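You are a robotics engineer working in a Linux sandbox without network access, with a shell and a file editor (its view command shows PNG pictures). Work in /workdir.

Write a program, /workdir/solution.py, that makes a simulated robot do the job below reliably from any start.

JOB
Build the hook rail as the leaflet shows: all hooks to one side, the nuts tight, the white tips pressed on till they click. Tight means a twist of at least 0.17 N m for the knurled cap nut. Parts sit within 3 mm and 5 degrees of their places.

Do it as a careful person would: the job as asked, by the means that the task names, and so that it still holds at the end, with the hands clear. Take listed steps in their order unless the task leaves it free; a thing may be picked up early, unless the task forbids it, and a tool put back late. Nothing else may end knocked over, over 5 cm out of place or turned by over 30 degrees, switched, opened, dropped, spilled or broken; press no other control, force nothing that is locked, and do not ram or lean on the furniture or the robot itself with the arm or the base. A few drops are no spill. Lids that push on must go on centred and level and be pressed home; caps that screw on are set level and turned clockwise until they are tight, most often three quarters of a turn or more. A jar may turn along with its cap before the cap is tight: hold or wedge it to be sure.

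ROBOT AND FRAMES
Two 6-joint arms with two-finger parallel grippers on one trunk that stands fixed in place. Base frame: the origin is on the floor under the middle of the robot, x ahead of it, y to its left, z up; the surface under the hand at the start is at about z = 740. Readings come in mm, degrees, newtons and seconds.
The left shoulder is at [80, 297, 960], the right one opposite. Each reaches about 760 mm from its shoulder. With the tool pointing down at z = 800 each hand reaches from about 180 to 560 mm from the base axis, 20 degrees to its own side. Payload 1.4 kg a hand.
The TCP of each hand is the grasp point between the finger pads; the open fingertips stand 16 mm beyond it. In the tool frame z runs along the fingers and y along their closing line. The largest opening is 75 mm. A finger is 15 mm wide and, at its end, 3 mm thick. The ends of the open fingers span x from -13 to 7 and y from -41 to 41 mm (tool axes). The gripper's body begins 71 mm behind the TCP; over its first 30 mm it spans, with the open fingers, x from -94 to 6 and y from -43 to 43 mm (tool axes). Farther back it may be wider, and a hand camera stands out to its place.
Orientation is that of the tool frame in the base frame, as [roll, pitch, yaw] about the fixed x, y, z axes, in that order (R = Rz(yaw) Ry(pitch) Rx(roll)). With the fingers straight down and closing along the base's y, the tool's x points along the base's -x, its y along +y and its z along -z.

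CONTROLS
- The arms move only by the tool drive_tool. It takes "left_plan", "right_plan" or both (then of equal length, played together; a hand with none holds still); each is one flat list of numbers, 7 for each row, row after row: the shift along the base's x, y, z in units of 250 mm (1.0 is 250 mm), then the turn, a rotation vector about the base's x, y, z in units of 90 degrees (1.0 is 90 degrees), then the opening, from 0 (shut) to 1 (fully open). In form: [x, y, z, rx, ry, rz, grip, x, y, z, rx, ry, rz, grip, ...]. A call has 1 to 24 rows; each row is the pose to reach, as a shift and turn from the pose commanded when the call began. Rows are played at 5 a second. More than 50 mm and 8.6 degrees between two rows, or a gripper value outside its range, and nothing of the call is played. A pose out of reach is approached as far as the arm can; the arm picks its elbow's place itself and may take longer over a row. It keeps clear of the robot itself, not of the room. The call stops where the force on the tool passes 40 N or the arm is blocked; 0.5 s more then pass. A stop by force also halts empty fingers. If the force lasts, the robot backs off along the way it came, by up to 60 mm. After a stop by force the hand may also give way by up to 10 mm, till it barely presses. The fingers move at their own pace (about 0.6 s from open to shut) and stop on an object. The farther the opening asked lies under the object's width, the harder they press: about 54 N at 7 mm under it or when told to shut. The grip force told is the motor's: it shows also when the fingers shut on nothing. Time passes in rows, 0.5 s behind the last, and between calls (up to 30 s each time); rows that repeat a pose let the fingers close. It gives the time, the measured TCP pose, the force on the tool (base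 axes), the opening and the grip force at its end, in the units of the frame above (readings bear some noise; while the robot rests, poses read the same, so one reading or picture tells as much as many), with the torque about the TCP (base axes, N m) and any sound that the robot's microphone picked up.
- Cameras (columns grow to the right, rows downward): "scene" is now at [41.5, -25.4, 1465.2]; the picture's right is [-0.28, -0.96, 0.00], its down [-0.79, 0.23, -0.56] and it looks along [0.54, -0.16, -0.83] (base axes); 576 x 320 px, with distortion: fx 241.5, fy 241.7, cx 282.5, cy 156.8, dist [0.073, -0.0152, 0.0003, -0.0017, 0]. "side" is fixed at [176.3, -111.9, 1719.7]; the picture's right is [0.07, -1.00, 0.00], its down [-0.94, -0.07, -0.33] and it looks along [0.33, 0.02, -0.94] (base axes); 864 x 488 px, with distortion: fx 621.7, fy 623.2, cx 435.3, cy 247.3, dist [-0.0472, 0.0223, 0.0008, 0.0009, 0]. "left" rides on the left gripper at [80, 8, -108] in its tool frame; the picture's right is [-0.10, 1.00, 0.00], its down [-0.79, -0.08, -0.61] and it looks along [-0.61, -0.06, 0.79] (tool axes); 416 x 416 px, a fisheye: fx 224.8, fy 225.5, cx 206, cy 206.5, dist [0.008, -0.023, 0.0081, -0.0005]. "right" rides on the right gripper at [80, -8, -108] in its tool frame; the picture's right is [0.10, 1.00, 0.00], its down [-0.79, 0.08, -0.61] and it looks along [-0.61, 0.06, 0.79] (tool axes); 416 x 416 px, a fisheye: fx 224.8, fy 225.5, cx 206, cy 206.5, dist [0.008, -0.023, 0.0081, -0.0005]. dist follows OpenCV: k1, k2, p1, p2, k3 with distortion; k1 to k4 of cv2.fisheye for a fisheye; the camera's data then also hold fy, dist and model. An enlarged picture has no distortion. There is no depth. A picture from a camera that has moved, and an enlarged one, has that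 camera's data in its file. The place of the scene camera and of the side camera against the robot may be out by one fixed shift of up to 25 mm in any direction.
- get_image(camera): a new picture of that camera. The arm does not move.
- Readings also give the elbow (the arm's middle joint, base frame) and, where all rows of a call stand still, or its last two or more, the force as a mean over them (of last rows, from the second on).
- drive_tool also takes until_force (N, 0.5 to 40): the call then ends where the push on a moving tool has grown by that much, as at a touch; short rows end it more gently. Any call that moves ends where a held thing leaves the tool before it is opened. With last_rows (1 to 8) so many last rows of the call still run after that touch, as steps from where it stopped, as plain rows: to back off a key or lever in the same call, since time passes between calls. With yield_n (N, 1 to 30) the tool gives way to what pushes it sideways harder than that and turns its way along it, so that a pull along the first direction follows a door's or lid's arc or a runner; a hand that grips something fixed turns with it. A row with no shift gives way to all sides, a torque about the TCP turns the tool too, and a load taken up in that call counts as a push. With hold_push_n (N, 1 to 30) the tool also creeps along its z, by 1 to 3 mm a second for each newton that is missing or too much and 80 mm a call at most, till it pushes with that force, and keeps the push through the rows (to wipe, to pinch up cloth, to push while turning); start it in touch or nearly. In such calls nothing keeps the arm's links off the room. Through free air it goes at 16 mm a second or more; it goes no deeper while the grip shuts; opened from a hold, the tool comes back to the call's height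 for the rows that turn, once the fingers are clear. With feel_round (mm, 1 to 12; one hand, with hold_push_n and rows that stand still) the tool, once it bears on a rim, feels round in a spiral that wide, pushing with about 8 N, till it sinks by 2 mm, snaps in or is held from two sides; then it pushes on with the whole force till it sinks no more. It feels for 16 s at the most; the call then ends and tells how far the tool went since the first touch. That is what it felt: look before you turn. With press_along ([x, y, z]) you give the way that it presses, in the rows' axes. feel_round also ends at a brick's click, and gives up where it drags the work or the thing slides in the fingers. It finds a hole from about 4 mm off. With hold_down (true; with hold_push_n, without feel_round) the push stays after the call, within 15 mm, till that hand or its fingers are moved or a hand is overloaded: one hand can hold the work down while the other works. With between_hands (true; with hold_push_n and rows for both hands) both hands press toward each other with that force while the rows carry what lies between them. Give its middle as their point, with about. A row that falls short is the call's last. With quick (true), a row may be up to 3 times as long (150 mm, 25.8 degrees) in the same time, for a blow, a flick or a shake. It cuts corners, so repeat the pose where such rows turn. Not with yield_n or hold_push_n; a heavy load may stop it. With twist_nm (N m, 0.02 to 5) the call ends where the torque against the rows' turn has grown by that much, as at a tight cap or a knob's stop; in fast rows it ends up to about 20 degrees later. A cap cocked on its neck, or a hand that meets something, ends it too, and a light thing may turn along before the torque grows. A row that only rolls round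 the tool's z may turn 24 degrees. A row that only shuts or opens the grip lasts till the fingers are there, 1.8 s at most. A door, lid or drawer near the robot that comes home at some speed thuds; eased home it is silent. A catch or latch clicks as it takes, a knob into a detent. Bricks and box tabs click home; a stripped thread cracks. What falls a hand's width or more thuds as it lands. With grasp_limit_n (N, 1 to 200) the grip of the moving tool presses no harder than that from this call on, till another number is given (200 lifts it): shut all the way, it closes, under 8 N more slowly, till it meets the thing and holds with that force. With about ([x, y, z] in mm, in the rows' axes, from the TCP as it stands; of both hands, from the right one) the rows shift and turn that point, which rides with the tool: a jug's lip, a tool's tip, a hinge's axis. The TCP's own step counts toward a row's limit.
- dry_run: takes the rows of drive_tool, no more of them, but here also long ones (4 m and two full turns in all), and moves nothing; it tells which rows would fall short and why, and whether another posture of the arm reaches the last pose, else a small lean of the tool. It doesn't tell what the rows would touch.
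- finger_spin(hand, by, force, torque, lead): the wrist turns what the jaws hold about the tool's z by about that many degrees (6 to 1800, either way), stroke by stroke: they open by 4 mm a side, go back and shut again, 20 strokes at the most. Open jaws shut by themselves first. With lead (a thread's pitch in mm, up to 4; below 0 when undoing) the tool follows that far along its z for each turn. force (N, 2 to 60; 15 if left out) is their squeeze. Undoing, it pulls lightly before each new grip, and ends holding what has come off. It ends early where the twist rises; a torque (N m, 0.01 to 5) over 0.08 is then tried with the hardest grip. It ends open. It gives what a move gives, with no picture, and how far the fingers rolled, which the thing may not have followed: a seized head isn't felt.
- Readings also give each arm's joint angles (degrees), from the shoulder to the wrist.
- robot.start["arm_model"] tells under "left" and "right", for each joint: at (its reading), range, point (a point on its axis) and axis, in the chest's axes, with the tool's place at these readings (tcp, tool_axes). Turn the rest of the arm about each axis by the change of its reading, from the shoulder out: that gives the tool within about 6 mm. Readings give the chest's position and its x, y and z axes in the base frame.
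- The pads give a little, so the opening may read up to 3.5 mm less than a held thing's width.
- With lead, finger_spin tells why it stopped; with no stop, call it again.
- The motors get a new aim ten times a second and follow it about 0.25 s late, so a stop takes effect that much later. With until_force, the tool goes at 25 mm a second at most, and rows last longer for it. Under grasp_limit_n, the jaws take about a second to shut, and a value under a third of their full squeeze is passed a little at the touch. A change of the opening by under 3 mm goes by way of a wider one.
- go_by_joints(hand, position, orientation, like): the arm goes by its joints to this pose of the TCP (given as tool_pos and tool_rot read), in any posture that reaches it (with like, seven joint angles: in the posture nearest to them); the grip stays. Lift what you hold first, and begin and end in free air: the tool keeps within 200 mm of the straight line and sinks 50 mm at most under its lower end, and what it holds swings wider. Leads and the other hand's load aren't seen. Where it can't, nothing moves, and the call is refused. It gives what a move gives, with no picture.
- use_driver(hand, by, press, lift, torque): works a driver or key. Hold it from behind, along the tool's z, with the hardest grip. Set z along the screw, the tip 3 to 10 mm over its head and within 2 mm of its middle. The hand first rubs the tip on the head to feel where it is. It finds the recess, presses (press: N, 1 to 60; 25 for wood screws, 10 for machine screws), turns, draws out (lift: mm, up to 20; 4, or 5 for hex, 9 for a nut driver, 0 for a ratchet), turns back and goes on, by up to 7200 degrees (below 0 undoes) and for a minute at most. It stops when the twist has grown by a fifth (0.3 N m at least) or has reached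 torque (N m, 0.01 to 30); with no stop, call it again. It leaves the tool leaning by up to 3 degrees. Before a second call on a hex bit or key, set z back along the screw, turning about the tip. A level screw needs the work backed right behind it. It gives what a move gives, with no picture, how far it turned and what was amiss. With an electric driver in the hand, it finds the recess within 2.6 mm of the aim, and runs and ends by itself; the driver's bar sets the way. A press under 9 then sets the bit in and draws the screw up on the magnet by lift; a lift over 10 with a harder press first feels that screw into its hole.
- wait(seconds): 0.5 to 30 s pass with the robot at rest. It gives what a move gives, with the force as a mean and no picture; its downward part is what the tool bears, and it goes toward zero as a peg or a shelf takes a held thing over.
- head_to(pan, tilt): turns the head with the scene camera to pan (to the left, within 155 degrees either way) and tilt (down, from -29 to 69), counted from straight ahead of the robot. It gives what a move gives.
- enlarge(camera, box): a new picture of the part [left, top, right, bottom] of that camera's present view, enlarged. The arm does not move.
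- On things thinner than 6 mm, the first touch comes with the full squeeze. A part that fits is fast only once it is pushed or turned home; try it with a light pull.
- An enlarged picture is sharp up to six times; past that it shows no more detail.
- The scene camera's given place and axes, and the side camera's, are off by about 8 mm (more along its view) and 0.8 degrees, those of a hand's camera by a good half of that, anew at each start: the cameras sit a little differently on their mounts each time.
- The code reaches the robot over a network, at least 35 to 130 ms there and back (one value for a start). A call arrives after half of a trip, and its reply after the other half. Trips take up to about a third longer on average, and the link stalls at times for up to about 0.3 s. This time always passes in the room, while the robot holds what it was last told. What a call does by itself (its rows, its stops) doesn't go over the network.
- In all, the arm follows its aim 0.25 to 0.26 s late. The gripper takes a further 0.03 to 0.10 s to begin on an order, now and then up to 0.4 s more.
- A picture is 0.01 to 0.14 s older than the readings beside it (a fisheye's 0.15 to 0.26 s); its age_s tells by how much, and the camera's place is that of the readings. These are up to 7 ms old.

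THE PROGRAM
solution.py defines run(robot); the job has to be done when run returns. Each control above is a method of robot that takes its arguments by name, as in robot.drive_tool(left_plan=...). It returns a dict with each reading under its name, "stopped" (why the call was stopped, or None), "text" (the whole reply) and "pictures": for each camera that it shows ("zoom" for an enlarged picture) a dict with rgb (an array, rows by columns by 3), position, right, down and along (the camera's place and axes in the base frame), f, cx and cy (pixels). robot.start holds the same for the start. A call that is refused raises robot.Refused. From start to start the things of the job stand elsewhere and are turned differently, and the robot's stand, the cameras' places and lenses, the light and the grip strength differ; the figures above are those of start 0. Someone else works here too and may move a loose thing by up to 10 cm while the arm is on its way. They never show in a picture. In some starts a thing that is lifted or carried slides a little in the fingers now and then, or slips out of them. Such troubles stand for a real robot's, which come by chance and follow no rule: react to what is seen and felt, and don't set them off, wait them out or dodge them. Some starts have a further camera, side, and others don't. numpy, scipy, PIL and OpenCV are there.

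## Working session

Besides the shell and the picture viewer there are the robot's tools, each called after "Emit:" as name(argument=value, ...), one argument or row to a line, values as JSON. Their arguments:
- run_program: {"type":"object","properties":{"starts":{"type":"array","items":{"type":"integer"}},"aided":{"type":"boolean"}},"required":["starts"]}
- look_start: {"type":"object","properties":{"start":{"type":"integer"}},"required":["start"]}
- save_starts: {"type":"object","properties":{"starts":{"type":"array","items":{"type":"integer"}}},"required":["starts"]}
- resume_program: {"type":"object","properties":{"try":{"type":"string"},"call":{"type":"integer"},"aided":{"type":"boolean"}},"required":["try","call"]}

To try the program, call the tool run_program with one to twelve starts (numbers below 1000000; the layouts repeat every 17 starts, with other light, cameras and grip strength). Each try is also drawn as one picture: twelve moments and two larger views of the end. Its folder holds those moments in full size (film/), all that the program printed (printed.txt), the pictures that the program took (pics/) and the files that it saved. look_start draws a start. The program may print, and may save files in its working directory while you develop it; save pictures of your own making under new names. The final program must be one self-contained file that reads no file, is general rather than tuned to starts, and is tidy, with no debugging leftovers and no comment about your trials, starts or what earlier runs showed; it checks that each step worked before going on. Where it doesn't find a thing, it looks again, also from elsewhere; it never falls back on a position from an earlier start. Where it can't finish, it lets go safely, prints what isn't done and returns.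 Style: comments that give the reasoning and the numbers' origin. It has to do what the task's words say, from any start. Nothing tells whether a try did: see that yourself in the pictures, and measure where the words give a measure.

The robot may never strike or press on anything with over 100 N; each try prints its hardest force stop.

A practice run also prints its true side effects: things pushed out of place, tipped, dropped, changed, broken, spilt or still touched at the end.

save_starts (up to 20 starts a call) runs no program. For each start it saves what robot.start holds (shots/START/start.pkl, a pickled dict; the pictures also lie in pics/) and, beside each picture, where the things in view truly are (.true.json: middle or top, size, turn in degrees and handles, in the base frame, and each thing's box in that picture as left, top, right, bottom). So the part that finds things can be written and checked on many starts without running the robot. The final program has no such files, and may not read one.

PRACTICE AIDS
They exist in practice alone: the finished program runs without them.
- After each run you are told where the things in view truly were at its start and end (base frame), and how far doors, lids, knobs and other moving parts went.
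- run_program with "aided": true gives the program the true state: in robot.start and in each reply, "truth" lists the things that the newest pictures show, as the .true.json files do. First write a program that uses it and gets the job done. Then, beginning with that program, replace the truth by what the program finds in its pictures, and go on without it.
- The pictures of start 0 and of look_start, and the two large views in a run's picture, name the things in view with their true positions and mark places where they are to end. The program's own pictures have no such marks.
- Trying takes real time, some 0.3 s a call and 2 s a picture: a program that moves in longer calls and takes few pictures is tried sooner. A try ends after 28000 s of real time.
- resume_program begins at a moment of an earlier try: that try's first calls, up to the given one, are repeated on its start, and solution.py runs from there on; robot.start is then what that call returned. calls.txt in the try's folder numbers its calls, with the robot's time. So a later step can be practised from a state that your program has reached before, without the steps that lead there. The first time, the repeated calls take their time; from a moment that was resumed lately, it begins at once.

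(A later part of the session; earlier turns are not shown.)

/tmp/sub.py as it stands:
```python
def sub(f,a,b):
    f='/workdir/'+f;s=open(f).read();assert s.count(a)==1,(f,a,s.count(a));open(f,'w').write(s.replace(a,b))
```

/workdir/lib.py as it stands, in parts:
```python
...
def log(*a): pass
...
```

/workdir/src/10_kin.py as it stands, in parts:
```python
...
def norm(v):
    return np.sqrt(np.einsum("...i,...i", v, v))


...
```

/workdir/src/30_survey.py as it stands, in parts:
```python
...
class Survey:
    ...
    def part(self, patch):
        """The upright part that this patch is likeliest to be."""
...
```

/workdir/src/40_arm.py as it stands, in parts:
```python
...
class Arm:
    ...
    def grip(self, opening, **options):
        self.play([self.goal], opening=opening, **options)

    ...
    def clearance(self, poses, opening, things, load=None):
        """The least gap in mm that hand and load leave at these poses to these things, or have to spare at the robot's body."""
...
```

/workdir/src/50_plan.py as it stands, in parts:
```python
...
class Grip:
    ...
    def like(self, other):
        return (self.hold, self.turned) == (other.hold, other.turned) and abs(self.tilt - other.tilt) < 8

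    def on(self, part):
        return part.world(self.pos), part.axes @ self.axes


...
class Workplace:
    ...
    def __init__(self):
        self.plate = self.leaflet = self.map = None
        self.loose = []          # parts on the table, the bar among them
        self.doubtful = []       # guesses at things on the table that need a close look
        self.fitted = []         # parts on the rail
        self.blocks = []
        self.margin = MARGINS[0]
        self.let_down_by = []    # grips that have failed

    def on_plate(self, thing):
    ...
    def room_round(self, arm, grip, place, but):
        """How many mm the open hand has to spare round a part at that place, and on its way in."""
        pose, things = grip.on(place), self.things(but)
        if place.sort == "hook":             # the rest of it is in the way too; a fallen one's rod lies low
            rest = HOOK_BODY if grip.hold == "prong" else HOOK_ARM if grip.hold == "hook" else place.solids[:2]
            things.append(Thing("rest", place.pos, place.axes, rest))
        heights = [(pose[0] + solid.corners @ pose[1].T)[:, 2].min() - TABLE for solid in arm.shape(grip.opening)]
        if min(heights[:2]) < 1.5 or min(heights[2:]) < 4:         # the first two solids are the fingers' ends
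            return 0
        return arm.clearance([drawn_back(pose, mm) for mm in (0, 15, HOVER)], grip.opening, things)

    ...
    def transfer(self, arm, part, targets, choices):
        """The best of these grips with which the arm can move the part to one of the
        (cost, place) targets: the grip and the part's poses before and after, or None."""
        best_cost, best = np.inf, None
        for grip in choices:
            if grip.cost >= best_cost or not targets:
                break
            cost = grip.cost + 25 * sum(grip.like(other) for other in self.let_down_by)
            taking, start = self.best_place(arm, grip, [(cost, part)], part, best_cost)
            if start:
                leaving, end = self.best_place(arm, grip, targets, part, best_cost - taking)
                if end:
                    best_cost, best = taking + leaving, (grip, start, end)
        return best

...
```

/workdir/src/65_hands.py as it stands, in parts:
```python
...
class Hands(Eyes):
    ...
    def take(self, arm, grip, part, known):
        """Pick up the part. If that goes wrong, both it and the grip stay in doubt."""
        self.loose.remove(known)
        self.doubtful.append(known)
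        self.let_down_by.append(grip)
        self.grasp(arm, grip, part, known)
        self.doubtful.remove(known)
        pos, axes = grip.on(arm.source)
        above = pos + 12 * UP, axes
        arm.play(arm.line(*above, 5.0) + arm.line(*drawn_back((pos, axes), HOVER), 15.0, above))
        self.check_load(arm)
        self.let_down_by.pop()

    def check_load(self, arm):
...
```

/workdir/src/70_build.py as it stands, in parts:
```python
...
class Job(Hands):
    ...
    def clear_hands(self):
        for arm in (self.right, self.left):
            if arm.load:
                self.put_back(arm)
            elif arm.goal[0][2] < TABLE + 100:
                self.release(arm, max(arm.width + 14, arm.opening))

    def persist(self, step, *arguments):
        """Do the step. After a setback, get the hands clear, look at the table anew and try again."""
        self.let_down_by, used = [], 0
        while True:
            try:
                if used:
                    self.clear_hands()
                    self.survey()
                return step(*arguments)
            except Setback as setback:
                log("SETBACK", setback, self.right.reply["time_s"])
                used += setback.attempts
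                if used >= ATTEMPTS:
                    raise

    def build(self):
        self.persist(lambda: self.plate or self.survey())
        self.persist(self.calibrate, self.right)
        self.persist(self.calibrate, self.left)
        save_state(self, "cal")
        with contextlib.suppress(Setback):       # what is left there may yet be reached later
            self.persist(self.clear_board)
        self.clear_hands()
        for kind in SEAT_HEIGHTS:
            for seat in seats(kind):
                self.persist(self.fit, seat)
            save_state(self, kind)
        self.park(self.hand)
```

```bash
cd /workdir && cat src/10_kin.py src/15_shapes.py
```

```text
import contextlib
import copy
import functools
import itertools

import numpy as np
import cv2
from scipy.spatial import ConvexHull
from scipy.optimize import least_squares
from scipy.spatial.transform import Rotation

# ---------------------------------------------------------------- geometry
# All lengths are in mm, all angles in degrees.

UP = np.array([0.0, 0.0, 1.0])
DOWN = np.diag([-1.0, 1.0, -1.0])    # tool axes: fingers down, camera toward the robot
TABLE = 740.0                        # the calibration makes this the table's height


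def norm(v):
    return np.sqrt(np.einsum("...i,...i", v, v))


def unit(v):
    return v / np.maximum(norm(v), 1e-9)[..., None]


def wrap(angle, period=360.0):
    return (angle + period / 2) % period - period / 2


def heading(v):
    return np.degrees(np.arctan2(v[..., 1], v[..., 0]))


def flat(angle):
    """Level unit vector with this heading."""
    a = np.radians(angle)
    return np.stack([np.cos(a), np.sin(a), 0 * a], -1)


def turn(axis, angle):
    """Rotation about x (0), y (1) or z (2); takes arrays of angles too."""
    a = np.radians(np.asarray(angle, float))
    i, j = (axis + 1) % 3, (axis + 2) % 3
    m = np.zeros(a.shape + (3, 3))
    m[..., axis, axis] = 1
    m[..., i, i] = m[..., j, j] = np.cos(a)
    m[..., j, i] = np.sin(a)
    m[..., i, j] = -np.sin(a)
    return m


def from_rotvec(v):
    return Rotation.from_rotvec(v, degrees=True).as_matrix()


def to_rotvec(m):
    return Rotation.from_matrix(m).as_rotvec(degrees=True)


def between(origin, end, step, angle):
    """Poses from the origin straight to the end, at most `step` and `angle` apart."""
    shift, swing = end[0] - origin[0], to_rotvec(end[1] @ origin[1].T)
    count = int(max(1, np.ceil(norm(shift) / step), np.ceil(norm(swing) / angle)))
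    return [(origin[0] + shift * s, from_rotvec(swing * s) @ origin[1]) for s in np.arange(1, count + 1) / count]


def attitude(yaw, tilt=0.0, roll=0.0):
    """Tool axes. yaw: where the camera looks; tilt swings the fingers that way,
    about their closing line; roll lifts one end of the closing line."""
    return turn(2, yaw) @ turn(0, roll) @ turn(1, -np.asarray(tilt, float)) @ DOWN


# ---------------------------------------------------------------- kinematics
# Link lengths as robot.start["arm_model"] gives them; both arms are alike.

SHOULDER_OUT, UPPER_ARM, FOREARM = 20.0, 264.0, float(np.hypot(245, 60))
FOREARM_KINK = float(np.degrees(np.arctan2(60, 245)))
WRIST_LINK = 74.0
WRIST_TO_TCP = np.array([44.0, 0.0, 166.3])      # tool axes
# Joint ranges: pan, shoulder, elbow, wrist pitch, wrist yaw (0 = straight), roll.
# The elbow stays bent: a stretched arm reads its joints' friction as a force of 40 N.
JOINT_LOW = np.array([-120.0, -60.0, FOREARM_KINK + 14, -88.0, -88.0, -118.0])
JOINT_HIGH = np.array([120.0, 118.0, 165.0, 88.0, 88.0, 118.0])


def forward(q):
    """TCP position (from the top of the pan axis) and tool axes for joint angles q."""
    upper = np.radians(q[..., 1])
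    fore = np.radians(q[..., 1] + q[..., 2] - FOREARM_KINK)
    pitch = q[..., 1] + q[..., 2] + q[..., 3]
    link = np.radians(pitch)
    out = SHOULDER_OUT + UPPER_ARM * np.sin(upper) + FOREARM * np.sin(fore) + WRIST_LINK * np.sin(link)
    up = UPPER_ARM * np.cos(upper) + FOREARM * np.cos(fore) + WRIST_LINK * np.cos(link)
    axes = turn(2, q[..., 0]) @ turn(1, pitch - 180) @ turn(0, q[..., 4]) @ turn(2, q[..., 5]) @ DOWN
    return flat(q[..., 0]) * out[..., None] + UP * up[..., None] + axes @ WRIST_TO_TCP, axes


def inverse(pos, axes):
    """Joint angles, elbow up. Out of reach, the elbow comes out under its lower end."""
    wrist = pos - axes @ WRIST_TO_TCP
    pan = heading(wrist)
    local = turn(2, -pan) @ axes
    pitch = np.degrees(np.arctan2(local[..., 0, 2], local[..., 2, 2])) % 360
    yaw = np.degrees(np.arcsin(np.clip(local[..., 1, 2], -1, 1)))
    rest = turn(0, -yaw) @ turn(1, 180 - pitch) @ local @ DOWN
    out = norm(wrist[..., :2]) - SHOULDER_OUT - WRIST_LINK * np.sin(np.radians(pitch))
    up = wrist[..., 2] - WRIST_LINK * np.cos(np.radians(pitch))
    cos_bend = (out ** 2 + up ** 2 - UPPER_ARM ** 2 - FOREARM ** 2) / (2 * UPPER_ARM * FOREARM)
    bend = np.arccos(np.clip(cos_bend, -1, 1))
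    shoulder = np.degrees(np.arctan2(out, up)
                          - np.arctan2(FOREARM * np.sin(bend), UPPER_ARM + FOREARM * np.cos(bend)))
    elbow = np.degrees(bend) + FOREARM_KINK - 100 * np.maximum(cos_bend - 1, 0)
    return np.stack([pan, shoulder, elbow, pitch - shoulder - elbow, yaw, heading(rest[..., 0])], -1)



# ---------------------------------------------------------------- shapes
# Every thing is a few convex solids. Each has `edges` to look for in a picture, `points`
# all over it, and a `gap` to other points, which tells what hides or would touch what.

def segment(start, end, step):
    """Points along a straight edge, each followed by the edge's direction."""
    count = max(1, int(round(norm(end - start) / step)))
    points = start + np.outer((np.arange(count) + 0.5) / count, end - start)
    return np.c_[points, np.tile(unit(end - start), (count, 1))]


def circle(radius, height, step):
    around = np.linspace(0, 360, max(8, int(2 * np.pi * radius / step)), endpoint=False)
    return np.c_[flat(around) * radius + UP * height, flat(around + 90)]


class Lathe:
    """A turned solid: (radius, height) pairs from its foot up, and the radii of the holes
    in its foot and top. On a smooth one only the outline shows, on the others every rim."""

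    def __init__(self, profile, at=(0, 0, 0), bores=(0, 0), smooth=False, flutes=()):
        self.radii, self.heights = np.array(profile, float).T
        self.at, self.bores, self.smooth, self.flutes = np.array(at, float), bores, smooth, flutes

    def points(self):
        heights = np.union1d(self.heights, np.arange(self.heights[0] + 5, self.heights[-1] - 2, 5))
        return np.concatenate([circle(np.interp(z, self.heights, self.radii), z, 4.0)[:, :3] for z in heights]) + self.at

    def gap(self, points):
        local = points - self.at
        z = local[..., 2]
        return np.maximum(norm(local[..., :2]) - np.interp(z, self.heights, self.radii),
                          np.maximum(self.heights[0] - z, z - self.heights[-1]))

    def edges(self, eye, step):
        eye = eye - self.at
        r, z = self.radii, self.heights
        # A face is seen where the cosine of the angle from the eye's side exceeds its limit.
        limits = (r[:-1] - (z[:-1] - eye[2]) * np.diff(r) / np.diff(z)) / norm(eye[:2])
        limits = np.r_[2 * np.sign(eye[2] - z[0]), limits, 2 * np.sign(z[-1] - eye[2])]
        found = [circle(bore, height, step) for bore, height in zip(self.bores, z[[0, -1]]) if bore]
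        found += [segment(flat(a) * r[0] + UP * (z[0] + 2), flat(a) * r[1] + UP * z[1], step) for a in self.flutes]
        for i in range(len(r)):
            rim = circle(r[i], z[i], step)
            cosine = rim[:, :2] @ unit(eye[:2]) / r[i]
            below, above = cosine > limits[i], cosine > limits[i + 1]
            found.append(rim[below ^ above if self.smooth else below | above])
            if abs(limits[i + 1]) < 1:
                for way in flat(heading(eye) + np.degrees(np.arccos(limits[i + 1])) * np.array([-1, 1])):
                    found.append(segment(way * r[i] + UP * z[i], way * r[i + 1] + UP * z[i + 1], step))
        return np.concatenate(found) + np.r_[self.at, 0, 0, 0]


class Hull:
    """The convex solid round these corners."""

    def __init__(self, corners):
        self.hull = ConvexHull(corners)
        self.corners, self.planes = self.hull.points, np.unique(self.hull.equations.round(6), axis=0)

    def creases(self):
        faces, normals = self.hull.simplices, self.hull.equations[:, :3]
        return [self.corners[np.intersect1d(faces[a], faces[b])] for a, others in enumerate(self.hull.neighbors)
                for b in others if a < b and normals[a] @ normals[b] < 0.99]

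    def points(self):
        return np.r_[self.corners, self.edges(None, 5.0)[:, :3]]

    def gap(self, points):
        heights = self.planes[:, :3] @ points.reshape(-1, 3).T + self.planes[:, 3:]
        return heights.max(0).reshape(points.shape[:-1])

    def edges(self, eye, step):
        return np.concatenate([segment(a, b, step) for a, b in self.creases])


class Drilled:
    """A flat solid with upright holes through it."""

    def __init__(self, solid, places, radius):
        self.solid, self.places, self.radius, self.points = solid, places, radius, solid.points

    def gap(self, points):
        to_hole = norm(points[..., None, :2] - self.places[:, :2]).min(-1)
        return np.maximum(self.solid.gap(points), self.radius - to_hole)

    def edges(self, eye, step):
        # The rims are drawn closer than the long edges, since they alone tell the lengthwise place.
        rims = [circle(self.radius, z, step / 2) + np.r_[place, 0, 0, 0]
                for z in np.unique(self.solid.corners[:, 2]) for place in self.places]
        return np.concatenate([self.solid.edges(eye, step)] + rims)


class Posed:
    """A solid that is turned and shifted."""

    def __init__(self, solid, pos, axes):
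        self.solid, self.pos, self.axes = solid, np.array(pos, float), axes
        self.points = solid.points @ axes.T + self.pos

    def gap(self, points):
        return self.solid.gap((points - self.pos) @ self.axes)

    def edges(self, eye, step):
        found = self.solid.edges((eye - self.pos) @ self.axes, step)
        return np.c_[found[:, :3] @ self.axes.T + self.pos, found[:, 3:] @ self.axes.T]


def block(xs, ys, zs):
    return Hull([(x, y, z) for x in xs for y in ys for z in zs])


def fingers(opening, length):
    """The last `length` mm of both fingers, in tool axes. As the hand's camera shows them,
    they are straight on its side, and widen and thicken evenly from a flat end."""
    return [Hull([(x, side * ((opening + PAD_GIVE) / 2 + y), FINGERTIP - back) for back in (0, length)
                  for x in (7, -4.2 - 0.9 * back) for y in (0, 2.75 + 0.173 * back)]) for side in (-1, 1)]


# The parts' sizes, measured in enlarged pictures. A part's origin is in the middle of
# its foot (a hook's: under its hub); a hook's prong lies along x, the rail along y.
FINGERTIP = 16.0
PAD_GIVE = 1.3           # the opening reads this much under the gap between the fingers
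PAD = np.array([(x, 0, FINGERTIP - back) for back in np.arange(0, 12, 0.5)
                for x in np.linspace(7, -4.2 - 0.9 * back, 24)])      # points all over a pad's end
STUD_PLACES = np.outer([127.5, 42.5, -42.5, -127.5], [0, 1, 0])
STUD_TOP = 56.0
PRONG = np.array([46.3, 0.0, 0.0])
PRONG_TOP, HUB_TOP = 40.0, 16.0


def stud(at):
    return [Lathe([(4, 8), (4, 39)], at, smooth=True), Lathe([(4, 38.7), (4, 54.4), (2.9, STUD_TOP)], at)]


def cap_nut(at, flutes=()):
    return [Lathe([(10.7, 0), (10.9, 15.3)], at, (4.6, 0), True, flutes), Lathe([(10.9, 16.6), (8, 21.6), (7.3, 22)], at)]


HOOK_ARM = [Lathe([(3.5, 13), (3.5, 38.8), (2.4, PRONG_TOP)], PRONG),                  # prong, bend and rod
            Posed(Lathe([(3.5, -1.3), (3.5, 8.7)], smooth=True), (41, 0, 7.7), turn(1, 45)),
            Posed(Lathe([(3.5, 8), (3.5, 41.3)], smooth=True), (0, 0, 7.7), turn(1, 90))]
HOOK_BODY = [Lathe([(10, 4.3), (10, 15), (9, HUB_TOP)], bores=(4.6, 4.6))] + [           # hub, saddle and lips
    block((side * inner, side * 19), (-11, 11), zs) for side in (-1, 1) for inner, zs in ((5.5, (4, 7.7)), (15.5, (0.3, 4)))]
SHAPES = {
    "stud": stud((0, 0, 0)),
    "plate": [block((-30, 30), (-170, 170), (0, 8))] + [solid for at in STUD_PLACES for solid in stud(at)],
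    "bar": [Drilled(block((-15, 15), (-170, 170), (0, 6)), STUD_PLACES, 4.7)],
    "spacer": [Lathe([(10, 0), (10, 16)], bores=(5.6, 5.6))],
    "nut": cap_nut((0, 0, 0)),
    "tip": [Lathe([(7.5, 0), (7.5, 12.6), (6.1, 14.6), (4, 16)], bores=(4.2, 0), smooth=True)],
    "hook": HOOK_ARM + HOOK_BODY,
}

# How a dropped part can come to rest, from its convex hull and centre of mass. In the part's
# own axes: what points down, the line to grip along and the point to grip at; then that
# point's height. The shape is built over that point, with y as the line and its top toward x.
RESTS = {
    "lying spacer": ((1, 0, 0), (0, 1, 0), (0, 0, 10), 9.7),
    "lying nut": ((1, 0, 0), (0, 1, 0), (0, 0, 11), 10.8),
    "lying tip": ((1, 0, 0), (0, 1, 0), (0, 0, 9), 7.4),
    "left-lying hook": ((0, 0.98, 0.21), (-1, 0, 0), (0, -8, 5), 19.4),
    "right-lying hook": ((0, -0.98, 0.21), (1, 0, 0), (0, 8, 5), 19.4),
    "upturned nut": ((0, 0, 1), (0, 1, 0), (0, 0, 8), 14.0),
    "upturned tip": ((0, 0, 1), (0, 1, 0), (0, 0, 6), 10.0),
    "upturned hook": ((-0.41, 0, 0.91), (0, -1, 0), (0, 0, 8), 11.3),
}


def fallen(kind, down, line, point, height):
    up = -unit(np.array(down, float))
    axes = np.array([np.cross(line, up), line, up])
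    # A standing nut's flutes mirror the table and don't show; on top of a lying one they glitter.
    solids = cap_nut((0, 0, 0), range(150, 211, 15)) if kind == "lying nut" else SHAPES[kind.split()[-1]]
    return [Posed(solid, UP * height - axes @ point, axes) for solid in solids]


SHAPES.update({kind: fallen(kind, *rest) for kind, rest in RESTS.items()})
PART_KINDS = ("spacer", "nut", "tip", "hook", *RESTS)
ROUND = ("spacer", "nut", "tip", "upturned nut", "upturned tip")         # alike from all sides
SIGHT_STEPS = np.r_[0.5, 1, 2, 3, 4.5, 6:30:2, 30:100:4, 100:200:8]      # along a line of sight


class Thing:
    """Solids with a pose: a part, the fingers, or something in the way."""

    def __init__(self, kind, pos, axes=np.eye(3), solids=None):
        self.kind, self.pos, self.axes = kind, np.array(pos, float), axes
        self.solids = SHAPES[kind] if solids is None else solids
        self.match = 0.0

    def at(self, pos, axes=None):
        return Thing(self.kind, pos, self.axes if axes is None else axes, self.solids)

    def seen_from(self, pos, axes):
        """The same thing in the frame with this pose."""
        return self.at((self.pos - pos) @ axes, axes.T @ self.axes)

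    def carried_by(self, pos, axes):
        return self.at(pos + axes @ self.pos, axes @ self.axes)

    def world(self, points):
        return points @ self.axes.T + self.pos

    def gap(self, points):
        """About how far these points are from it; below 0 inside."""
        local = (points - self.pos) @ self.axes
        return functools.reduce(np.minimum, (solid.gap(local) for solid in self.solids))

    @property
    def sort(self):
        """What it is, however it lies."""
        return self.kind.split()[-1]

    @property
    def yaw(self):
        return heading(self.axes[:, 0])

    def skin(self):
        """Points along its edges, close enough that no finger fits between them."""
        return self.world(np.concatenate([solid.points for solid in self.solids]))

    def edges(self, eye, step, cover=()):
        """Points on the edges that show from there, and the edges' directions."""
        found = np.concatenate([solid.edges((eye - self.pos) @ self.axes, step) for solid in self.solids])
        points = self.world(found[:, :3])
        rays = points[:, None] + unit(eye - points)[:, None] * SIGHT_STEPS[:, None]
        seen = self.gap(rays).min(1) > -0.15
        for other in cover:
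            seen &= other.gap(rays).min(1) > 0.7
        return points[seen], found[seen, 3:] @ self.axes.T
```

```bash
cd /workdir && cat > /tmp/p1.py <<'EOF'
from sub import sub
sub('src/50_plan.py','''        """How many mm the open hand has to spare round a part at that place, and on its way in."""
        pose, things = grip.on(place), self.things(but)
''','''        """How many mm the open hand has to spare round a part at that place, and on its way in.
        It has none if the fingers would shut on a neighbour as well."""
        pose, things = grip.on(place), self.things(but)
        if arm.clearance([pose], grip.width, things) < self.margin:
            return 0
''')
sub('src/50_plan.py','''        self.let_down_by = []    # grips that have failed
''','''        self.failures = []       # grips that have failed, each with where the part stood
''')
sub('src/50_plan.py','''            cost = grip.cost + 25 * sum(grip.like(other) for other in self.let_down_by)
            taking, start''','''            # A grip that has failed here once is less welcome, one that has twice not at all.
            failed = sum(grip.like(other) and norm(part.pos - pos) < 12 for other, pos in self.failures)
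            cost = grip.cost + 25 * failed if failed < 2 else np.inf
            taking, start''')
sub('src/65_hands.py','''        self.let_down_by.append(grip)
''','''        self.failures.append((grip, part.pos))
''')
sub('src/65_hands.py','''        self.let_down_by.pop()
''','''        self.failures.pop()
''')
sub('src/70_build.py','''        self.let_down_by, used = [], 0
''','''        self.failures, used = [], 0
''')
sub('src/70_build.py','''            except Setback as setback:
                log("SETBACK", setback, self.right.reply["time_s"])
                used += setback.attempts
''','''            except (Setback, self.robot.Refused) as trouble:
                log("SETBACK", trouble, self.right.reply["time_s"])
                used += getattr(trouble, "attempts", 1)
''')
sub('src/70_build.py','''            self.persist(self.clear_board)
        self.clear_hands()
''','''            self.persist(self.clear_board)
        self.persist(self.clear_hands)
''')
EOF
python3 /tmp/p1.py; PYTHONPATH=. python3 /tmp/p1.py 2>&1 | tail -3; grep -n "let_down_by" -r src *.py /tmp/t5.py | grep -v solution; cat tplan.py; cat /tmp/t5.py; cat ld.py; cat lib.py
```

```text
    f='/workdir/'+f;s=open(f).read();assert s.count(a)==1,(f,a,s.count(a));open(f,'w').write(s.replace(a,b))
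                                            ^^^^^^^^^^^^^
AssertionError: ('/workdir/src/50_plan.py', '        """How many mm the open hand has to spare round a part at that place, and on its way in."""\n        pose, things = grip.on(place), self.things(but)\n', 0)
from ld import *
import time
from multiprocessing import Pool
def world(run):
    tiles=tiles_of(run)
    start=pickle.load(open(run+'/data.pkl','rb'))['start'] if '007' in run else pickle.load(open(run+'/cal.pkl','rb'))['start']
    P=Job(Fake(start))
    def hm():
        e=Survey(tiles).strip('plate',62,TABLE).pos[2]-TABLE
        for t in tiles: t.pos=t.pos-UP*e
        return Survey(tiles)
    P.head_map=hm;P.survey()
    if '007' in run: off=pickle.load(open('/tmp/worlds.pkl','rb'))[int(run.split('start')[1])]['off']
    else: off=pickle.load(open(run+'/cal.pkl','rb'))['arms']['right']['errors'][6:9]
    P.right.errors[6:9]=P.left.errors[6:9]=off;P.doubtful=[]
    return P
from tmap import tiles_of
def go(run):
    P=world(run);t0=time.time();res=run[5:]
    for kind in SEAT_HEIGHTS:
        out=[]
        for seat in seats(kind):
            tg=P.on_plate(seat);txt=''
            if not any(p.sort==kind for p in P.loose): out.append('-');P.fitted.append(tg);continue
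            for n in range(4):
                mv=P.next_move(tg)
                if not mv:
                    part=next(p for p in P.loose if p.sort==kind);pl=P.shoving(P.right,part) or P.shoving(P.left,part)
                    txt+='SHOVE'+str(part.pos.round())+(str(pl[2].round())+str(pl[0][1][:,2].round(2)) if pl else 'NONE')
                    if not pl: break
                    P.loose.remove(part);P.loose.append(part.at(part.pos+pl[2]));continue
                part,A,g,s,end=mv
                m='' if P.margin==MARGINS[0] else '!%.1f'%P.margin
                P.loose.remove(part)
                if norm(end.pos-tg.pos)<1: P.hand=A;txt+=('F' if A is P.right else 'LEFT')+'%d'%g.tilt+('(%d,%d)'%(g.turned,g.roll) if kind=='bar' or g.turned%180 else '')+m;break
                txt+='%s%s%s%d%s>'%(A.side[0],'p'*(g.hold=='prong'),'N'*(part.kind!=kind),g.tilt,m);P.loose.append(end)
            if kind=='nut':
                g,a,b=P.spanner(tg.at(tg.pos+7*UP));txt+='[%d:%d]'%(g.tilt,a-b)
            P.fitted.append(tg);out.append(txt)
        res+=' | '+kind+' '+' '.join(out)
    return res+' %ds'%(time.time()-t0)
if __name__=='__main__':
    runs=sys.argv[1:] or sorted(glob.glob('runs/007_*'))+[d for d in sorted(glob.glob('runs/022_*')) if glob.glob(d+'/cal.pkl')]
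    for r in Pool(2).imap(go,runs): print(r,flush=True)
import sys,re;sys.path.insert(0,'/workdir')
from ld import *
import time
for run,true in (('026_start44',(175,-245)),('024_start27',(175,-245)),('026_start35',(190,-32)),('024_start18',(190,-32))):
  for dx in (0,-5,-10,-20):
    J=state(run,'cal');A=J.right
    off={'026_start44':(15,4),'024_start27':(-7,6),'026_start35':(-5,-16),'024_start18':(17,4)}[run]
    part=Thing('tip',(true[0]+off[0]+dx,true[1]+off[1],740));J.forget(lambda p:norm(p.pos-part.pos)<30);J.loose.append(part)
    t=time.time();mv=J.relay(part,A);t1=time.time()-t;pl=J.shoving(A,part)
    print(run,dx,'relay',mv and (mv[0].side,mv[1].tilt,round(mv[2].yaw),round(J.room_round(mv[0],mv[1],mv[2],part),1)),round(t1,1),'shove',pl and (pl[0][0].round(),pl[0][1][:,2].round(2),pl[2].round()),round(time.time()-t-t1,1))
    if pl:
        try: r=J.route(A,(pl[0][0]-60*pl[0][1][:,2],pl[0][1]));print('     route',len(r),round(A.clearance(r,0,J.things()),1),round(min(A.slack(*p) for p in r),1))
        except Setback as e: print('    ',e)
from lib import *
exec(open('dev/00_log.py').read().replace('def log(','def _log_(').replace('def show(','def _show_('))
def state(run,name):
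    d=pickle.load(open(f'/workdir/runs/{run}/{name}.pkl','rb'))
    return load_state(Fake(d['start']),f'/workdir/runs/{run}/{name}.pkl')
import glob,pickle,json,sys
for f in sorted(glob.glob('/workdir/src/*.py')): exec(compile(open(f).read(),f,'exec'))
from PIL import Image
class Fake:
    def __init__(s,start): s.start=start
def load_pic(png):
    d=json.load(open(png[:-4]+'.json'));d['rgb']=np.array(Image.open(png).convert('RGB'));return d
def sheet(ims,cols,out='/workdir/pics/m.png',scale=1):
    ims=[cv2.resize(np.ascontiguousarray(i),None,fx=scale,fy=scale,interpolation=cv2.INTER_AREA if scale<1 else cv2.INTER_CUBIC) for i in ims]
    h=max(i.shape[0] for i in ims);w=max(i.shape[1] for i in ims)
    W=np.zeros((h*((len(ims)+cols-1)//cols),w*min(cols,len(ims)),3),np.uint8)
    for k,i in enumerate(ims): W[h*(k//cols):h*(k//cols)+i.shape[0],w*(k%cols):w*(k%cols)+i.shape[1]]=i
    Image.fromarray(W).save(out)
def draw(view,things,cover=(),gamma=.7,text='',step=.8,up=1):
    im=(255*(view.rgb/255.)**gamma).astype(np.uint8)
    if up!=1: im=cv2.resize(im,None,fx=up,fy=up,interpolation=cv2.INTER_CUBIC)
    for t in things:
        for x,y in (outline(view,t,step,cover)[1]+.5)*up-.5:
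            im[int(round(y)),int(round(x))]=(255,0,0)
    cv2.putText(im,text,(3,14),0,.45,(0,255,255),1)
    return im
np.set_printoptions(linewidth=200,suppress=True)
def tune(D,shape,p0,steps,rounds=3):
    """D: [views, thing, spread, cover]; joint Gauss-Newton by coordinate probing"""
    p=np.array(p0,float);steps=np.array(steps,float)
    def ev(p,keep=False):
        S=shape(p);c=0
        for e in D:
            r=refine(e[0],Thing(e[1].kind,e[1].pos,e[1].axes,S),e[2],cover=e[3]);c+=getattr(r,'soft',0)
            if keep: e[1]=r
        return c/len(D)
    for k in range(rounds):
        ev(p,True);c0=ev(p)
        for i in range(len(p)):
            for sg in (1,-1):
                moved=False
                while True:
                    q=p.copy();q[i]+=sg*steps[i];c=ev(q)
                    if c<=c0: break
                    p,c0,moved=q,c,True
                if moved: break
        print(k,p.round(2),round(c0,4),flush=True);steps*=.55
    ev(p,True)
    return p
def log(*a): pass
def show(*a,**k): pass
def load_view(f):
    d,th,cov=pickle.load(open(f,'rb'));v=View.__new__(View);v.__dict__.update(d)
    return v,[Thing(*t) for t in th if t[0] in SHAPES],cov
```

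```bash
cd /workdir && cat src/20_view.py src/25_fit.py src/30_survey.py
```

```text
# ---------------------------------------------------------------- pictures

class View:
    """A picture, its lens, and where its camera stood (axes: right, down, along)."""

    def __init__(self, picture):
        self.rgb = np.asarray(picture["rgb"])
        self.size = np.array(self.rgb.shape[1::-1])
        u, _, vt = np.linalg.svd(np.array([picture["right"], picture["down"], picture["along"]]).T)
        self.axes, self.pos = u @ vt, np.array(picture["position"], float)
        self.focal = np.array([picture["f"], picture.get("fy", picture["f"])], float)
        self.centre = np.array([picture["cx"], picture["cy"]], float)
        self.dist = picture.get("dist")
        self.fisheye = picture.get("model") == "fisheye"
        self.joints = self.tool = None            # a hand's picture: see Arm.place

    def pixels(self, points):
        seen = (points - self.pos) @ self.axes
        if self.fisheye:
            side = np.maximum(norm(seen[..., :2]), 1e-9)
            a = np.arctan2(side, seen[..., 2])
            bent = a * (1 + sum(k * a ** (2 * i + 2) for i, k in enumerate(self.dist)))
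            xy = seen[..., :2] * (bent / side)[..., None]
        else:
            xy = seen[..., :2] / np.maximum(seen[..., 2:], 1e-3)
            if self.dist is not None:
                r2 = np.minimum((xy ** 2).sum(-1, keepdims=True), 3.0)
                xy = xy * (1 + self.dist[0] * r2 + self.dist[1] * r2 ** 2)
        return xy * self.focal + self.centre

    def shows(self, pixels, border=2):
        inside = ((pixels >= border) & (pixels <= self.size - 1 - border)).all(-1)
        if self.fisheye:                          # the corners lie outside the lens's circle
            inside &= norm(pixels - self.centre) < 0.56 * self.size[0]
        return inside

    def box(self, points, least):
        """The box for enlarge that holds these points, at least that wide."""
        px = self.pixels(points)
        shape = self.size / self.size[0]
        width = min(max(least, *((px.max(0) - px.min(0)) / shape)), self.size[0])
        half = width * shape / 2
        middle = np.clip((px.max(0) + px.min(0)) / 2, half, self.size - half)
        return [int(round(v)) for v in (*(middle - half), *(middle + half))]


    def crop(self, points, margin):
        """The part that shows these points and that many pixels around them."""
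        px = self.pixels(np.atleast_2d(points))
        low = np.clip(px.min(0) - margin, 0, self.size - 8).astype(int)
        high = np.clip(px.max(0) + margin, low + 8, self.size).astype(int)
        part = copy.copy(self)
        part.rgb, part.size, part.centre = self.rgb[low[1]:high[1], low[0]:high[0]], high - low, self.centre - low
        return part


# ---------------------------------------------------------------- fitting a shape to a picture

DIRECTIONS = 12          # edge directions told apart in the coarse search
CLEAR_EDGE = 0.12        # a step of this share of the brightness counts as a full edge
DARK = 25.0              # added to the brightness, so that grain in black doesn't count


def outline(view, thing, step, cover):
    """The thing's edge points within the picture, their pixels and unit normals."""
    points, ways = thing.edges(view.pos, step, cover)
    px = view.pixels(points)
    along = unit(view.pixels(points + 0.05 * ways) - px)
    inside = view.shows(px, 3)
    return points[inside], px[inside], (along[:, ::-1] * [1, -1])[inside]


def silhouette(view, things, margin=0):
    """The pixels that these things cover, and that many round them."""
    mask = np.zeros(view.size[::-1], np.uint8)
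    for thing in things:
        for solid in thing.solids:
            points = thing.world(solid.points)
            px = view.pixels(points[(points - view.pos) @ view.axes[:, 2] > 20])
            if len(px):
                cv2.fillConvexPoly(mask, cv2.convexHull(np.round(px).astype(np.int32)), 1)
    return cv2.dilate(mask, cv2.getStructuringElement(cv2.MORPH_ELLIPSE, (2 * margin + 1,) * 2)) > 0


def motion(view, thing, points):
    """Pixels that these points move for each mm of shift and degree of turn of the thing."""
    moves = [np.broadcast_to(e, points.shape) for e in np.eye(3)]
    moves += [np.radians(np.cross(e, points - thing.pos)) for e in np.eye(3)]
    px = view.pixels(points)
    return np.stack([(view.pixels(points + 0.01 * m) - px) / 0.01 for m in moves], -1)


def edge_maps(view, shrink):
    """For each direction, how clearly an edge runs that way near each pixel (0 to 1)."""
    image = cv2.GaussianBlur(view.rgb.astype(np.float32), (0, 0), 0.4 + 0.6 * shrink)
    small = cv2.warpAffine(np.log(image + DARK), np.diag([1 / shrink] * 3)[:2], tuple((view.size / shrink).astype(int)))
    dy, dx = np.gradient(small, axis=(0, 1))
    xx, yy, xy = (dx * dx).mean(2), (dy * dy).mean(2), (dx * dy).mean(2)
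    maps = []
    for a in np.arange(DIRECTIONS) * 2 * np.pi / DIRECTIONS:
        across = np.sqrt(np.maximum((xx - yy) * np.cos(a) + 2 * xy * np.sin(a), 0))
        maps.append(3 * across / (3 * across + CLEAR_EDGE))
    return np.array(maps, np.float32)


def candidates(view, thing, reach, turns=(0,), grain=0.7, step=1.5, cover=(), level=True):
    """Slide the outline over the picture, up to `reach` mm and at each of these turns, and
    give the three places where it meets the most edges. With `level` the thing keeps its height."""
    middle = thing.edges(view.pos, 4 * step)[0].mean(0)
    rates = motion(view, thing, middle)[:, :3] * [1, 1, 0 if level else 1]
    scale = np.linalg.norm(rates, 2)
    shrink = max(1.0, grain * scale)
    half = int(np.ceil(reach * scale / shrink))
    maps = np.pad(edge_maps(view, shrink), ((0, 0), (half, half + 2), (half, half + 2)))
    grid = np.stack(np.meshgrid(*[np.arange(-half, half + 1)] * 2), -1) * shrink
    shifts = grid @ np.linalg.pinv(rates).T
    # Of two equal matches the nearer one is the likelier.
    favour = np.where(norm(shifts) <= reach, 1 - 0.1 * (norm(shifts) / reach) ** 2, 0)
    scores = np.zeros((len(turns),) + favour.shape, np.float32)
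    for angle, total in zip(turns, scores):
        _, px, normals = outline(view, thing.at(thing.pos, turn(2, angle) @ thing.axes), step, cover)
        kinds = np.round(heading(normals) / 180 * DIRECTIONS).astype(int) % DIRECTIONS
        for kind, (x, y) in zip(kinds, np.round(px / shrink).astype(int)):
            total += maps[kind, y:y + 2 * half + 1, x:x + 2 * half + 1]
        total *= favour / max(len(px), 1)
    found = []
    while not found or len(found) < 3 and scores.max() > 0.75 * found[0].match:
        best = np.unravel_index(scores.argmax(), scores.shape)
        shift = shifts[best[1:]] * (scores[best] > 0)
        found.append(thing.at(thing.pos + shift, turn(2, turns[best[0]]) @ thing.axes))
        found[-1].match = scores[best]
        scores[:, norm(shifts - shift) < 3 * grain] = 0
    return found


def search(*arguments, **options):
    return candidates(*arguments, **options)[0]


def find_edges(image, px, normals, reach):
    """Across each outline point, the offset in pixels of the best edge and its clearness."""
    offsets = np.arange(-np.ceil(reach) - 2, np.ceil(reach) + 2.1, 0.5)
    profile = 0
    for aside in (-2, 0, 2):
        at = px[:, None] + normals[:, None] * offsets[:, None] + aside * (normals[:, ::-1] * [1, -1])[:, None]
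        profile += cv2.remap(image, at.astype(np.float32), None, cv2.INTER_LINEAR, borderMode=cv2.BORDER_REPLICATE) / 3
    steps = norm(profile[:, 4:] - profile[:, :-4]) / (norm(profile).mean(1, keepdims=True) + np.sqrt(3) * DARK)
    before, here, after = steps[:, :-2], steps[:, 1:-1], steps[:, 2:]
    clear = np.where((here >= before) & (here > after), 2 * here / (2 * here + CLEAR_EDGE), 0)
    exact = offsets[3:-3] + 0.25 * (before - after) / np.minimum(before - 2 * here + after, -1e-9)
    pick = np.arange(len(px)), (clear * np.exp(-0.5 * (offsets[3:-3] / reach) ** 2 * 2)).argmax(1)
    return np.clip(exact[pick], -2 * reach, 2 * reach), clear[pick]


def refine(views, thing, spread, step=0.8, cover=(), prior=None):
    """Draw the outline onto the nearest edges. `spread` is how far the pose may differ
    from the prior one: three shifts and three turns. The result's `match` is the share
    of its outline that lies on a clear edge."""
    prior = prior or thing
    spread = np.array(spread, float) + 1e-4
    images = [cv2.GaussianBlur(view.rgb.astype(np.float32), (0, 0), 1.0) for view in views]
    for reach_mm, least in ((1.0, 3), (0.7, 2.5), (0.5, 2), (0.4, 1.5), (0.3, 1.5), (0.3, 1.5)):
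        found = [np.zeros((0, 9))]
        for view, image in zip(views, images):
            points, px, normals = outline(view, thing, step, cover)
            if len(points):
                rates = np.einsum("ni,nij->nj", normals, motion(view, thing, points))
                reach = max(reach_mm * norm(rates[:, :3]).mean(), least)
                found.append(np.c_[(*find_edges(image, px, normals, reach), np.full(len(px), reach), rates)])
        found = np.concatenate(found)
        if len(found) < 10:
            return thing.at(thing.pos)
        (offsets, clear, reach), rates = found[:, :3].T, found[:, 3:]
        drift = np.r_[thing.pos - prior.pos, to_rotvec(thing.axes @ prior.axes.T)]
        change = np.zeros(6)
        for _ in range(4):
            misses = (offsets - rates @ change) / reach
            # Neighbouring points err alike, so the outline counts as 50 readings to a pixel.
            weights = clear ** 2 / (1 + (2 * misses) ** 2) ** 2 * 50 / len(found)
            change = np.linalg.solve((rates.T * weights) @ rates + np.diag(spread ** -2.0),
                                     (rates.T * weights) @ offsets - drift / spread ** 2)
        thing = thing.at(thing.pos + change[:3], from_rotvec(change[3:]) @ thing.axes)
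    thing.match = np.mean((clear > 0.35) & (np.abs(misses) < 0.7))
    thing.soft = np.mean(clear * np.exp(-(misses * reach) ** 2))
    return thing


def best_fit(view, thing, reach, spread, turns=(0,), cover=(), level=True):
    """The thing as this picture shows it, within `reach` mm of where it is expected."""
    fits = [refine([view], rough, spread, cover=cover, prior=rough if reach > 8 else thing)
            for rough in candidates(view, thing, reach, turns, grain=0.5, cover=cover, level=level)]
    found = max(fits, key=lambda fit: fit.match)
    found.view = view
    return found


def sight_line(found):
    """From the camera to the middle of what it saw of a thing. A fit gets this
    direction right even where reflections make it miss the distance by 5 mm."""
    return unit(found.edges(found.view.pos, 3.0)[0].mean(0) - found.view.pos)


def raised(found, rise):
    """The pose that looks the same in its picture but lies that much higher."""
    ray = sight_line(found)
    return found.at(found.pos + ray * rise / ray[2])


def crossing(fits, height):
    """Where the lines of sight of several fits meet, at about this height. The doubts are
    0.4 mm across a line (gear play), 4 mm along it, and 1.5 mm in the height."""
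    weight = np.outer(UP, UP) / 1.5 ** 2
    total = weight @ UP * height
    for found in fits:
        ray = sight_line(found)
        own = np.eye(3) / 0.4 ** 2 + np.outer(ray, ray) * (1 / 4 ** 2 - 1 / 0.4 ** 2)
        weight, total = weight + own, total + own @ found.pos
    return fits[-1].at(np.linalg.solve(weight, total))


# ---------------------------------------------------------------- the survey

# The stretch of table that either arm can reach, in tiles that the head camera enlarges.
TILE_XS = ((120, 360), (340, 580), (560, 820))
TILE_YS = ((-700, -310), (-340, 50), (20, 410))
MAP_GRAIN = 0.7          # mm to a pixel of the map, about what the tiles resolve
BAR_LIES = TABLE + 14    # on its two blocks


def warmth(rgb):
    """Red over blue: 0.5 to 0.8 on the table's wood in any light, near 0 on the parts."""
    return np.log((rgb[..., 0] + 8.0) / (rgb[..., 2] + 8.0))


def patches(mask, least):
    """The mask's connected patches of at least that many square mm, as pixel lists."""
    count, labels, stats, _ = cv2.connectedComponentsWithStats(mask.astype(np.uint8))
    return [np.argwhere(labels[y:y + h, x:x + w] == i)[:, ::-1] + (x, y)
            for i, (x, y, w, h, area) in enumerate(stats) if i and area * MAP_GRAIN ** 2 >= least]


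def extent(patch):
    """Its length and breadth in mm."""
    return 4 * MAP_GRAIN * np.linalg.svd(patch - patch.mean(0), compute_uv=False) / np.sqrt(len(patch))


def morph(mask, operation, size):
    disc = cv2.getStructuringElement(cv2.MORPH_ELLIPSE, (int(size / MAP_GRAIN) | 1,) * 2)
    return cv2.morphologyEx(mask.astype(np.uint8), operation, disc) > 0


class Survey:
    """Pictures taken from one place, joined into a map that looks straight down
    on the table between two corners."""

    def __init__(self, tiles, low=(TILE_XS[0][0], TILE_YS[0][0]), high=(TILE_XS[-1][1], TILE_YS[-1][1])):
        eye = tiles[0].pos
        x, y = np.meshgrid(np.arange(high[0], low[0], -MAP_GRAIN), np.arange(high[1], low[1], -MAP_GRAIN), indexing="ij")
        ground = np.stack([x, y, np.full(x.shape, TABLE)], -1)
        rgb, best = np.zeros(ground.shape, np.float32), np.zeros(x.shape)
        for tile in tiles:
            px = tile.pixels(ground).astype(np.float32)
            inside = np.minimum(px, tile.size - 1 - px).min(-1) * tile.shows(px)
            # Each picture has an exposure of its own; its wood is brought to one level.
            wood = tile.rgb[warmth(tile.rgb) > 0.35]
            gain = 130 / np.median(wood[:, 1]) if len(wood) > 2000 else 1.0
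            rgb[inside > best] = gain * cv2.remap(tile.rgb, px, None, cv2.INTER_LINEAR)[inside > best]
            best = np.maximum(best, inside)
        self.view = View(dict(rgb=rgb, position=eye, right=[0, -1, 0], down=[-1, 0, 0], along=[0, 0, -1],
                              f=(eye[2] - TABLE) / MAP_GRAIN, cx=(high[1] - eye[1]) / MAP_GRAIN,
                              cy=(high[0] - eye[0]) / MAP_GRAIN))
        soft = cv2.GaussianBlur(rgb, (0, 0), 1.0)
        warm = warmth(soft)
        self.grey = warm < 0.6 * np.median(warm[warm > 0.35])
        # Brightness as a share of the wood's nearby, which evens out the shadows.
        around = lambda a: cv2.blur((a * ~self.grey).astype(np.float32), (120, 120)) + 1e-3 * a.mean()
        self.light = soft[..., 1] / (around(soft[..., 1]) / around(np.ones(x.shape)))

    def ground(self, px, height):
        """The points at this height that these pixels show."""
        offset = (np.asarray(px, float) - self.view.centre) / self.view.focal * (self.view.pos[2] - height)
        return np.concatenate([self.view.pos[:2] - offset[..., ::-1], 0 * offset[..., :1] + height], -1)

    def strip(self, kind, width, height):
        """The plate or the bar: a black strip, 340 mm long and about this wide."""
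        for patch in patches(morph(self.grey & (self.light < 0.95), cv2.MORPH_OPEN, 7), 0.6 * 340 * width):
            points = self.ground(patch, height + 4)
            _, _, (along, across, _) = np.linalg.svd(points - points.mean(0), full_matrices=False)
            sizes = np.sqrt(12) * (points @ np.c_[along, across]).std(0)
            if abs(sizes[0] - 340) < 30 and abs(sizes[1] - width) < 12:
                guess = Thing(kind, points.mean(0) - 4 * UP, turn(2, wrap(heading(across), 180)))
                view = self.view.crop(guess.world(STUD_PLACES), 100)
                # Its length tells how far away it is: the camera's height may be 30 mm off.
                px = self.view.pixels(guess.pos)
                trials = [search(view, guess.at(self.ground(px, height + rise)), 5, step=3)
                          for rise in range(-36, 37, 6)]
                return refine([view], max(trials, key=lambda trial: trial.match), [3, 3, 6, 0, 0, 1], step=2)
        return None

    def leaflet(self):
        """The leaflet on its stand, from the straight foot of the large white patch."""
        for patch in patches(morph(self.grey & (self.light > 1.05), cv2.MORPH_OPEN, 10), 8000):
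            lowest = np.zeros(self.view.size[0])
            np.maximum.at(lowest, patch[:, 0], patch[:, 1])
            foot = self.ground(np.c_[np.arange(len(lowest)), lowest][lowest > 20], TABLE)
            lines = [(angle, foot @ flat(angle)) for angle in np.arange(-25.0, 25.0, 0.5)]
            angle, ahead = max(lines, key=lambda line: (line[1] < line[1].min() + 5).sum())
            ends = (foot @ flat(angle + 90))[ahead < ahead.min() + 5]
            if np.ptp(ends) > 250 and ahead.min() > 400:
                # It is 425 mm wide and 270 mm high, and its top leans back by 150 mm.
                wedge = Hull([(x, y, z) for x, z in ((0, 0), (145, 270), (170, 270), (170, 0))
                              for y in (ends.min() - 3, ends.max() + 3)])
                return Thing("leaflet", flat(angle) * ahead.min() + UP * TABLE, turn(2, angle), [wedge])
        return None

    def specks(self):
        """What is neither wood nor wide. The parts are under 26 mm wide; the room's things are wider."""
        wide = morph(morph(morph(self.grey, cv2.MORPH_CLOSE, 2), cv2.MORPH_OPEN, 27), cv2.MORPH_DILATE, 3)
        return self.grey & ~wide

    def overlay(self, mask, thing, reach, turns=(0,)):
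        """The thing, shifted and turned so that it covers the most of this mask.
        Its `match` is the share of it that lies on the mask."""
        view = self.view.crop(thing.pos, int((reach + 70) / MAP_GRAIN))
        left, top = np.round(self.view.centre - view.centre).astype(int)
        half = int(reach / MAP_GRAIN)
        mask = np.pad(mask[top:top + view.size[1], left:left + view.size[0]], half).astype(np.float32)
        best = None
        for angle in turns:
            trial = thing.at(thing.pos, turn(2, angle) @ thing.axes)
            shape = silhouette(view, [trial]).astype(np.float32)
            # Blurred, it settles in the middle of a patch that is smaller than itself.
            shares = cv2.matchTemplate(mask, cv2.GaussianBlur(shape, (0, 0), 2), cv2.TM_CCORR) / max(shape.sum(), 1)
            _, share, _, where = cv2.minMaxLoc(shares)
            if best is None or share * shape.sum() > best[0]:
                best = share * shape.sum(), share, trial, np.array(where) - half
        _, share, trial, shift = best
        found = trial.at(self.ground(self.view.pixels(trial.pos) + shift, trial.pos[2]))
        found.match = share
        return found

    def blobs(self, known):
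        """The patches that may be parts, leaving out what these known things show."""
        left = morph(self.specks & ~silhouette(self.view, known, int(3 / MAP_GRAIN)), cv2.MORPH_OPEN, 2.5)
        return [patch for patch in patches(morph(left, cv2.MORPH_CLOSE, 4), 100)
                if extent(patch)[0] < 120 and extent(patch)[1] > 8]

    def part(self, patch):
        """The upright part that this patch is likeliest to be."""
        # What stands out from the wood is a part's top: black on a spacer, about as
        # bright as the wood on a chrome nut, and half as bright again on a tip.
        light = np.percentile(self.light[patch[:, 1], patch[:, 0]], 75)
        hook = extent(patch)[0] > 42 and len(patch) * MAP_GRAIN ** 2 > 500
        kinds = (["hook"] if hook else ["spacer"] if light < 0.55 else ["tip"] if light > 1.45
                 else ["nut"] if light < 1.1 else ["nut", "tip"])
        pos = self.ground(patch.mean(0), TABLE + 12) - 12 * UP
        view = self.view.crop(pos, 130 if hook else 60)
        fits = [refine([view], search(view, Thing(kind, pos), 22 if hook else 8, range(0, 360, 5) if hook else (0,)),
                       [2, 2, 0, 0, 0, 4 * hook]) for kind in kinds]
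        return max(fits, key=lambda fit: fit.match + (light - 1.3) * (fit.kind == "tip"))

    def recognise(self, patch, views, covers):
        """The part, in whatever rest, that this patch is, or None. The map is made from
        the first of these close pictures; `covers` lists what hides things in each."""
        mask = np.zeros(self.grey.shape, bool)
        mask[patch[:, 1], patch[:, 0]] = True
        best, best_score = None, 0
        # A lying part looks much alike from both ends, so each half of a turn gets a trial of its own.
        for kind, yaw in [(kind, yaw) for kind in PART_KINDS for yaw in (0, 180)[:1 if kind in ROUND else 2]]:
            guess = Thing(kind, self.ground(patch.mean(0), TABLE + 12) - 12 * UP, turn(2, yaw))
            if guess.sort == "hook":
                guess, reach, turns = self.overlay(mask, guess, 35, range(0, 180, 6)), 4, range(-6, 7, 2)
            else:
                reach, turns = max(extent(patch)[0] / 2 - 5, 9), (0,) if kind in ROUND else range(0, 180, 6)
            spread = np.array([2, 2, 1.5, 0, 0, 4 * (kind not in ROUND)])
            fits = [best_fit(views[0], guess, reach, spread, turns, covers[0])]
            if fits[0].match < 0.15:
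                continue
            fits.append(best_fit(views[1], fits[0], 3, spread / 2, cover=covers[1]))
            match = (fits[0].match + fits[1].match) / 2
            # Chrome is full of edges, on which a small outline matches by chance up to 0.65.
            # Below that it also has to account for the whole patch.
            explained = 1 if match > 0.68 else silhouette(self.view, fits[:1], 2)[mask].mean()
            # As a share of the wood's brightness, black reads about 0.3, chrome 0.8 and white 1.4.
            # Gloss and shade shift these, so a wrong brightness only counts against a kind.
            light = np.median(self.light[silhouette(self.view, fits[:1])])
            darkest, brightest = dict(spacer=(0, 0.45), tip=(1.1, 9)).get(guess.sort, (0.55, 1.15))
            score = match * explained * max(1 - max(darkest - light, light - brightest, 0), 0.3)
            score *= 0.8 if kind in ("upturned nut", "upturned tip") else 1
            log("    ", kind, match, explained, light)
            if score > max(best_score, 0.23 if guess.sort == "hook" else 0.33):
                best, best_score = crossing(fits, TABLE), score
        return best

    def room(self):
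        wood = ~morph(self.grey, cv2.MORPH_OPEN, 27) & self.view.rgb.any(-1)
        return cv2.distanceTransform(np.pad(wood, 1).astype(np.uint8), cv2.DIST_L2, 3)[1:-1, 1:-1] * MAP_GRAIN

    def bare(self, points):
        """For each point on the table, how many mm of bare wood lie all round it."""
        px = np.clip(np.round(self.view.pixels(points)).astype(int), 0, self.view.size - 1)
        return self.room[px[..., 1], px[..., 0]]

    def follow(self, plate, cover):
        """The plate, with these parts on it, near where it was."""
        view = self.view.crop(plate.skin, 220)
        rough = search(view, plate.at(plate.pos * [1, 1, 0] + TABLE * UP), 110, range(-12, 13, 2), 2.0, 4.0, cover)
        return refine([view], rough, [3, 3, 0, 0, 0, 1], step=2)
```

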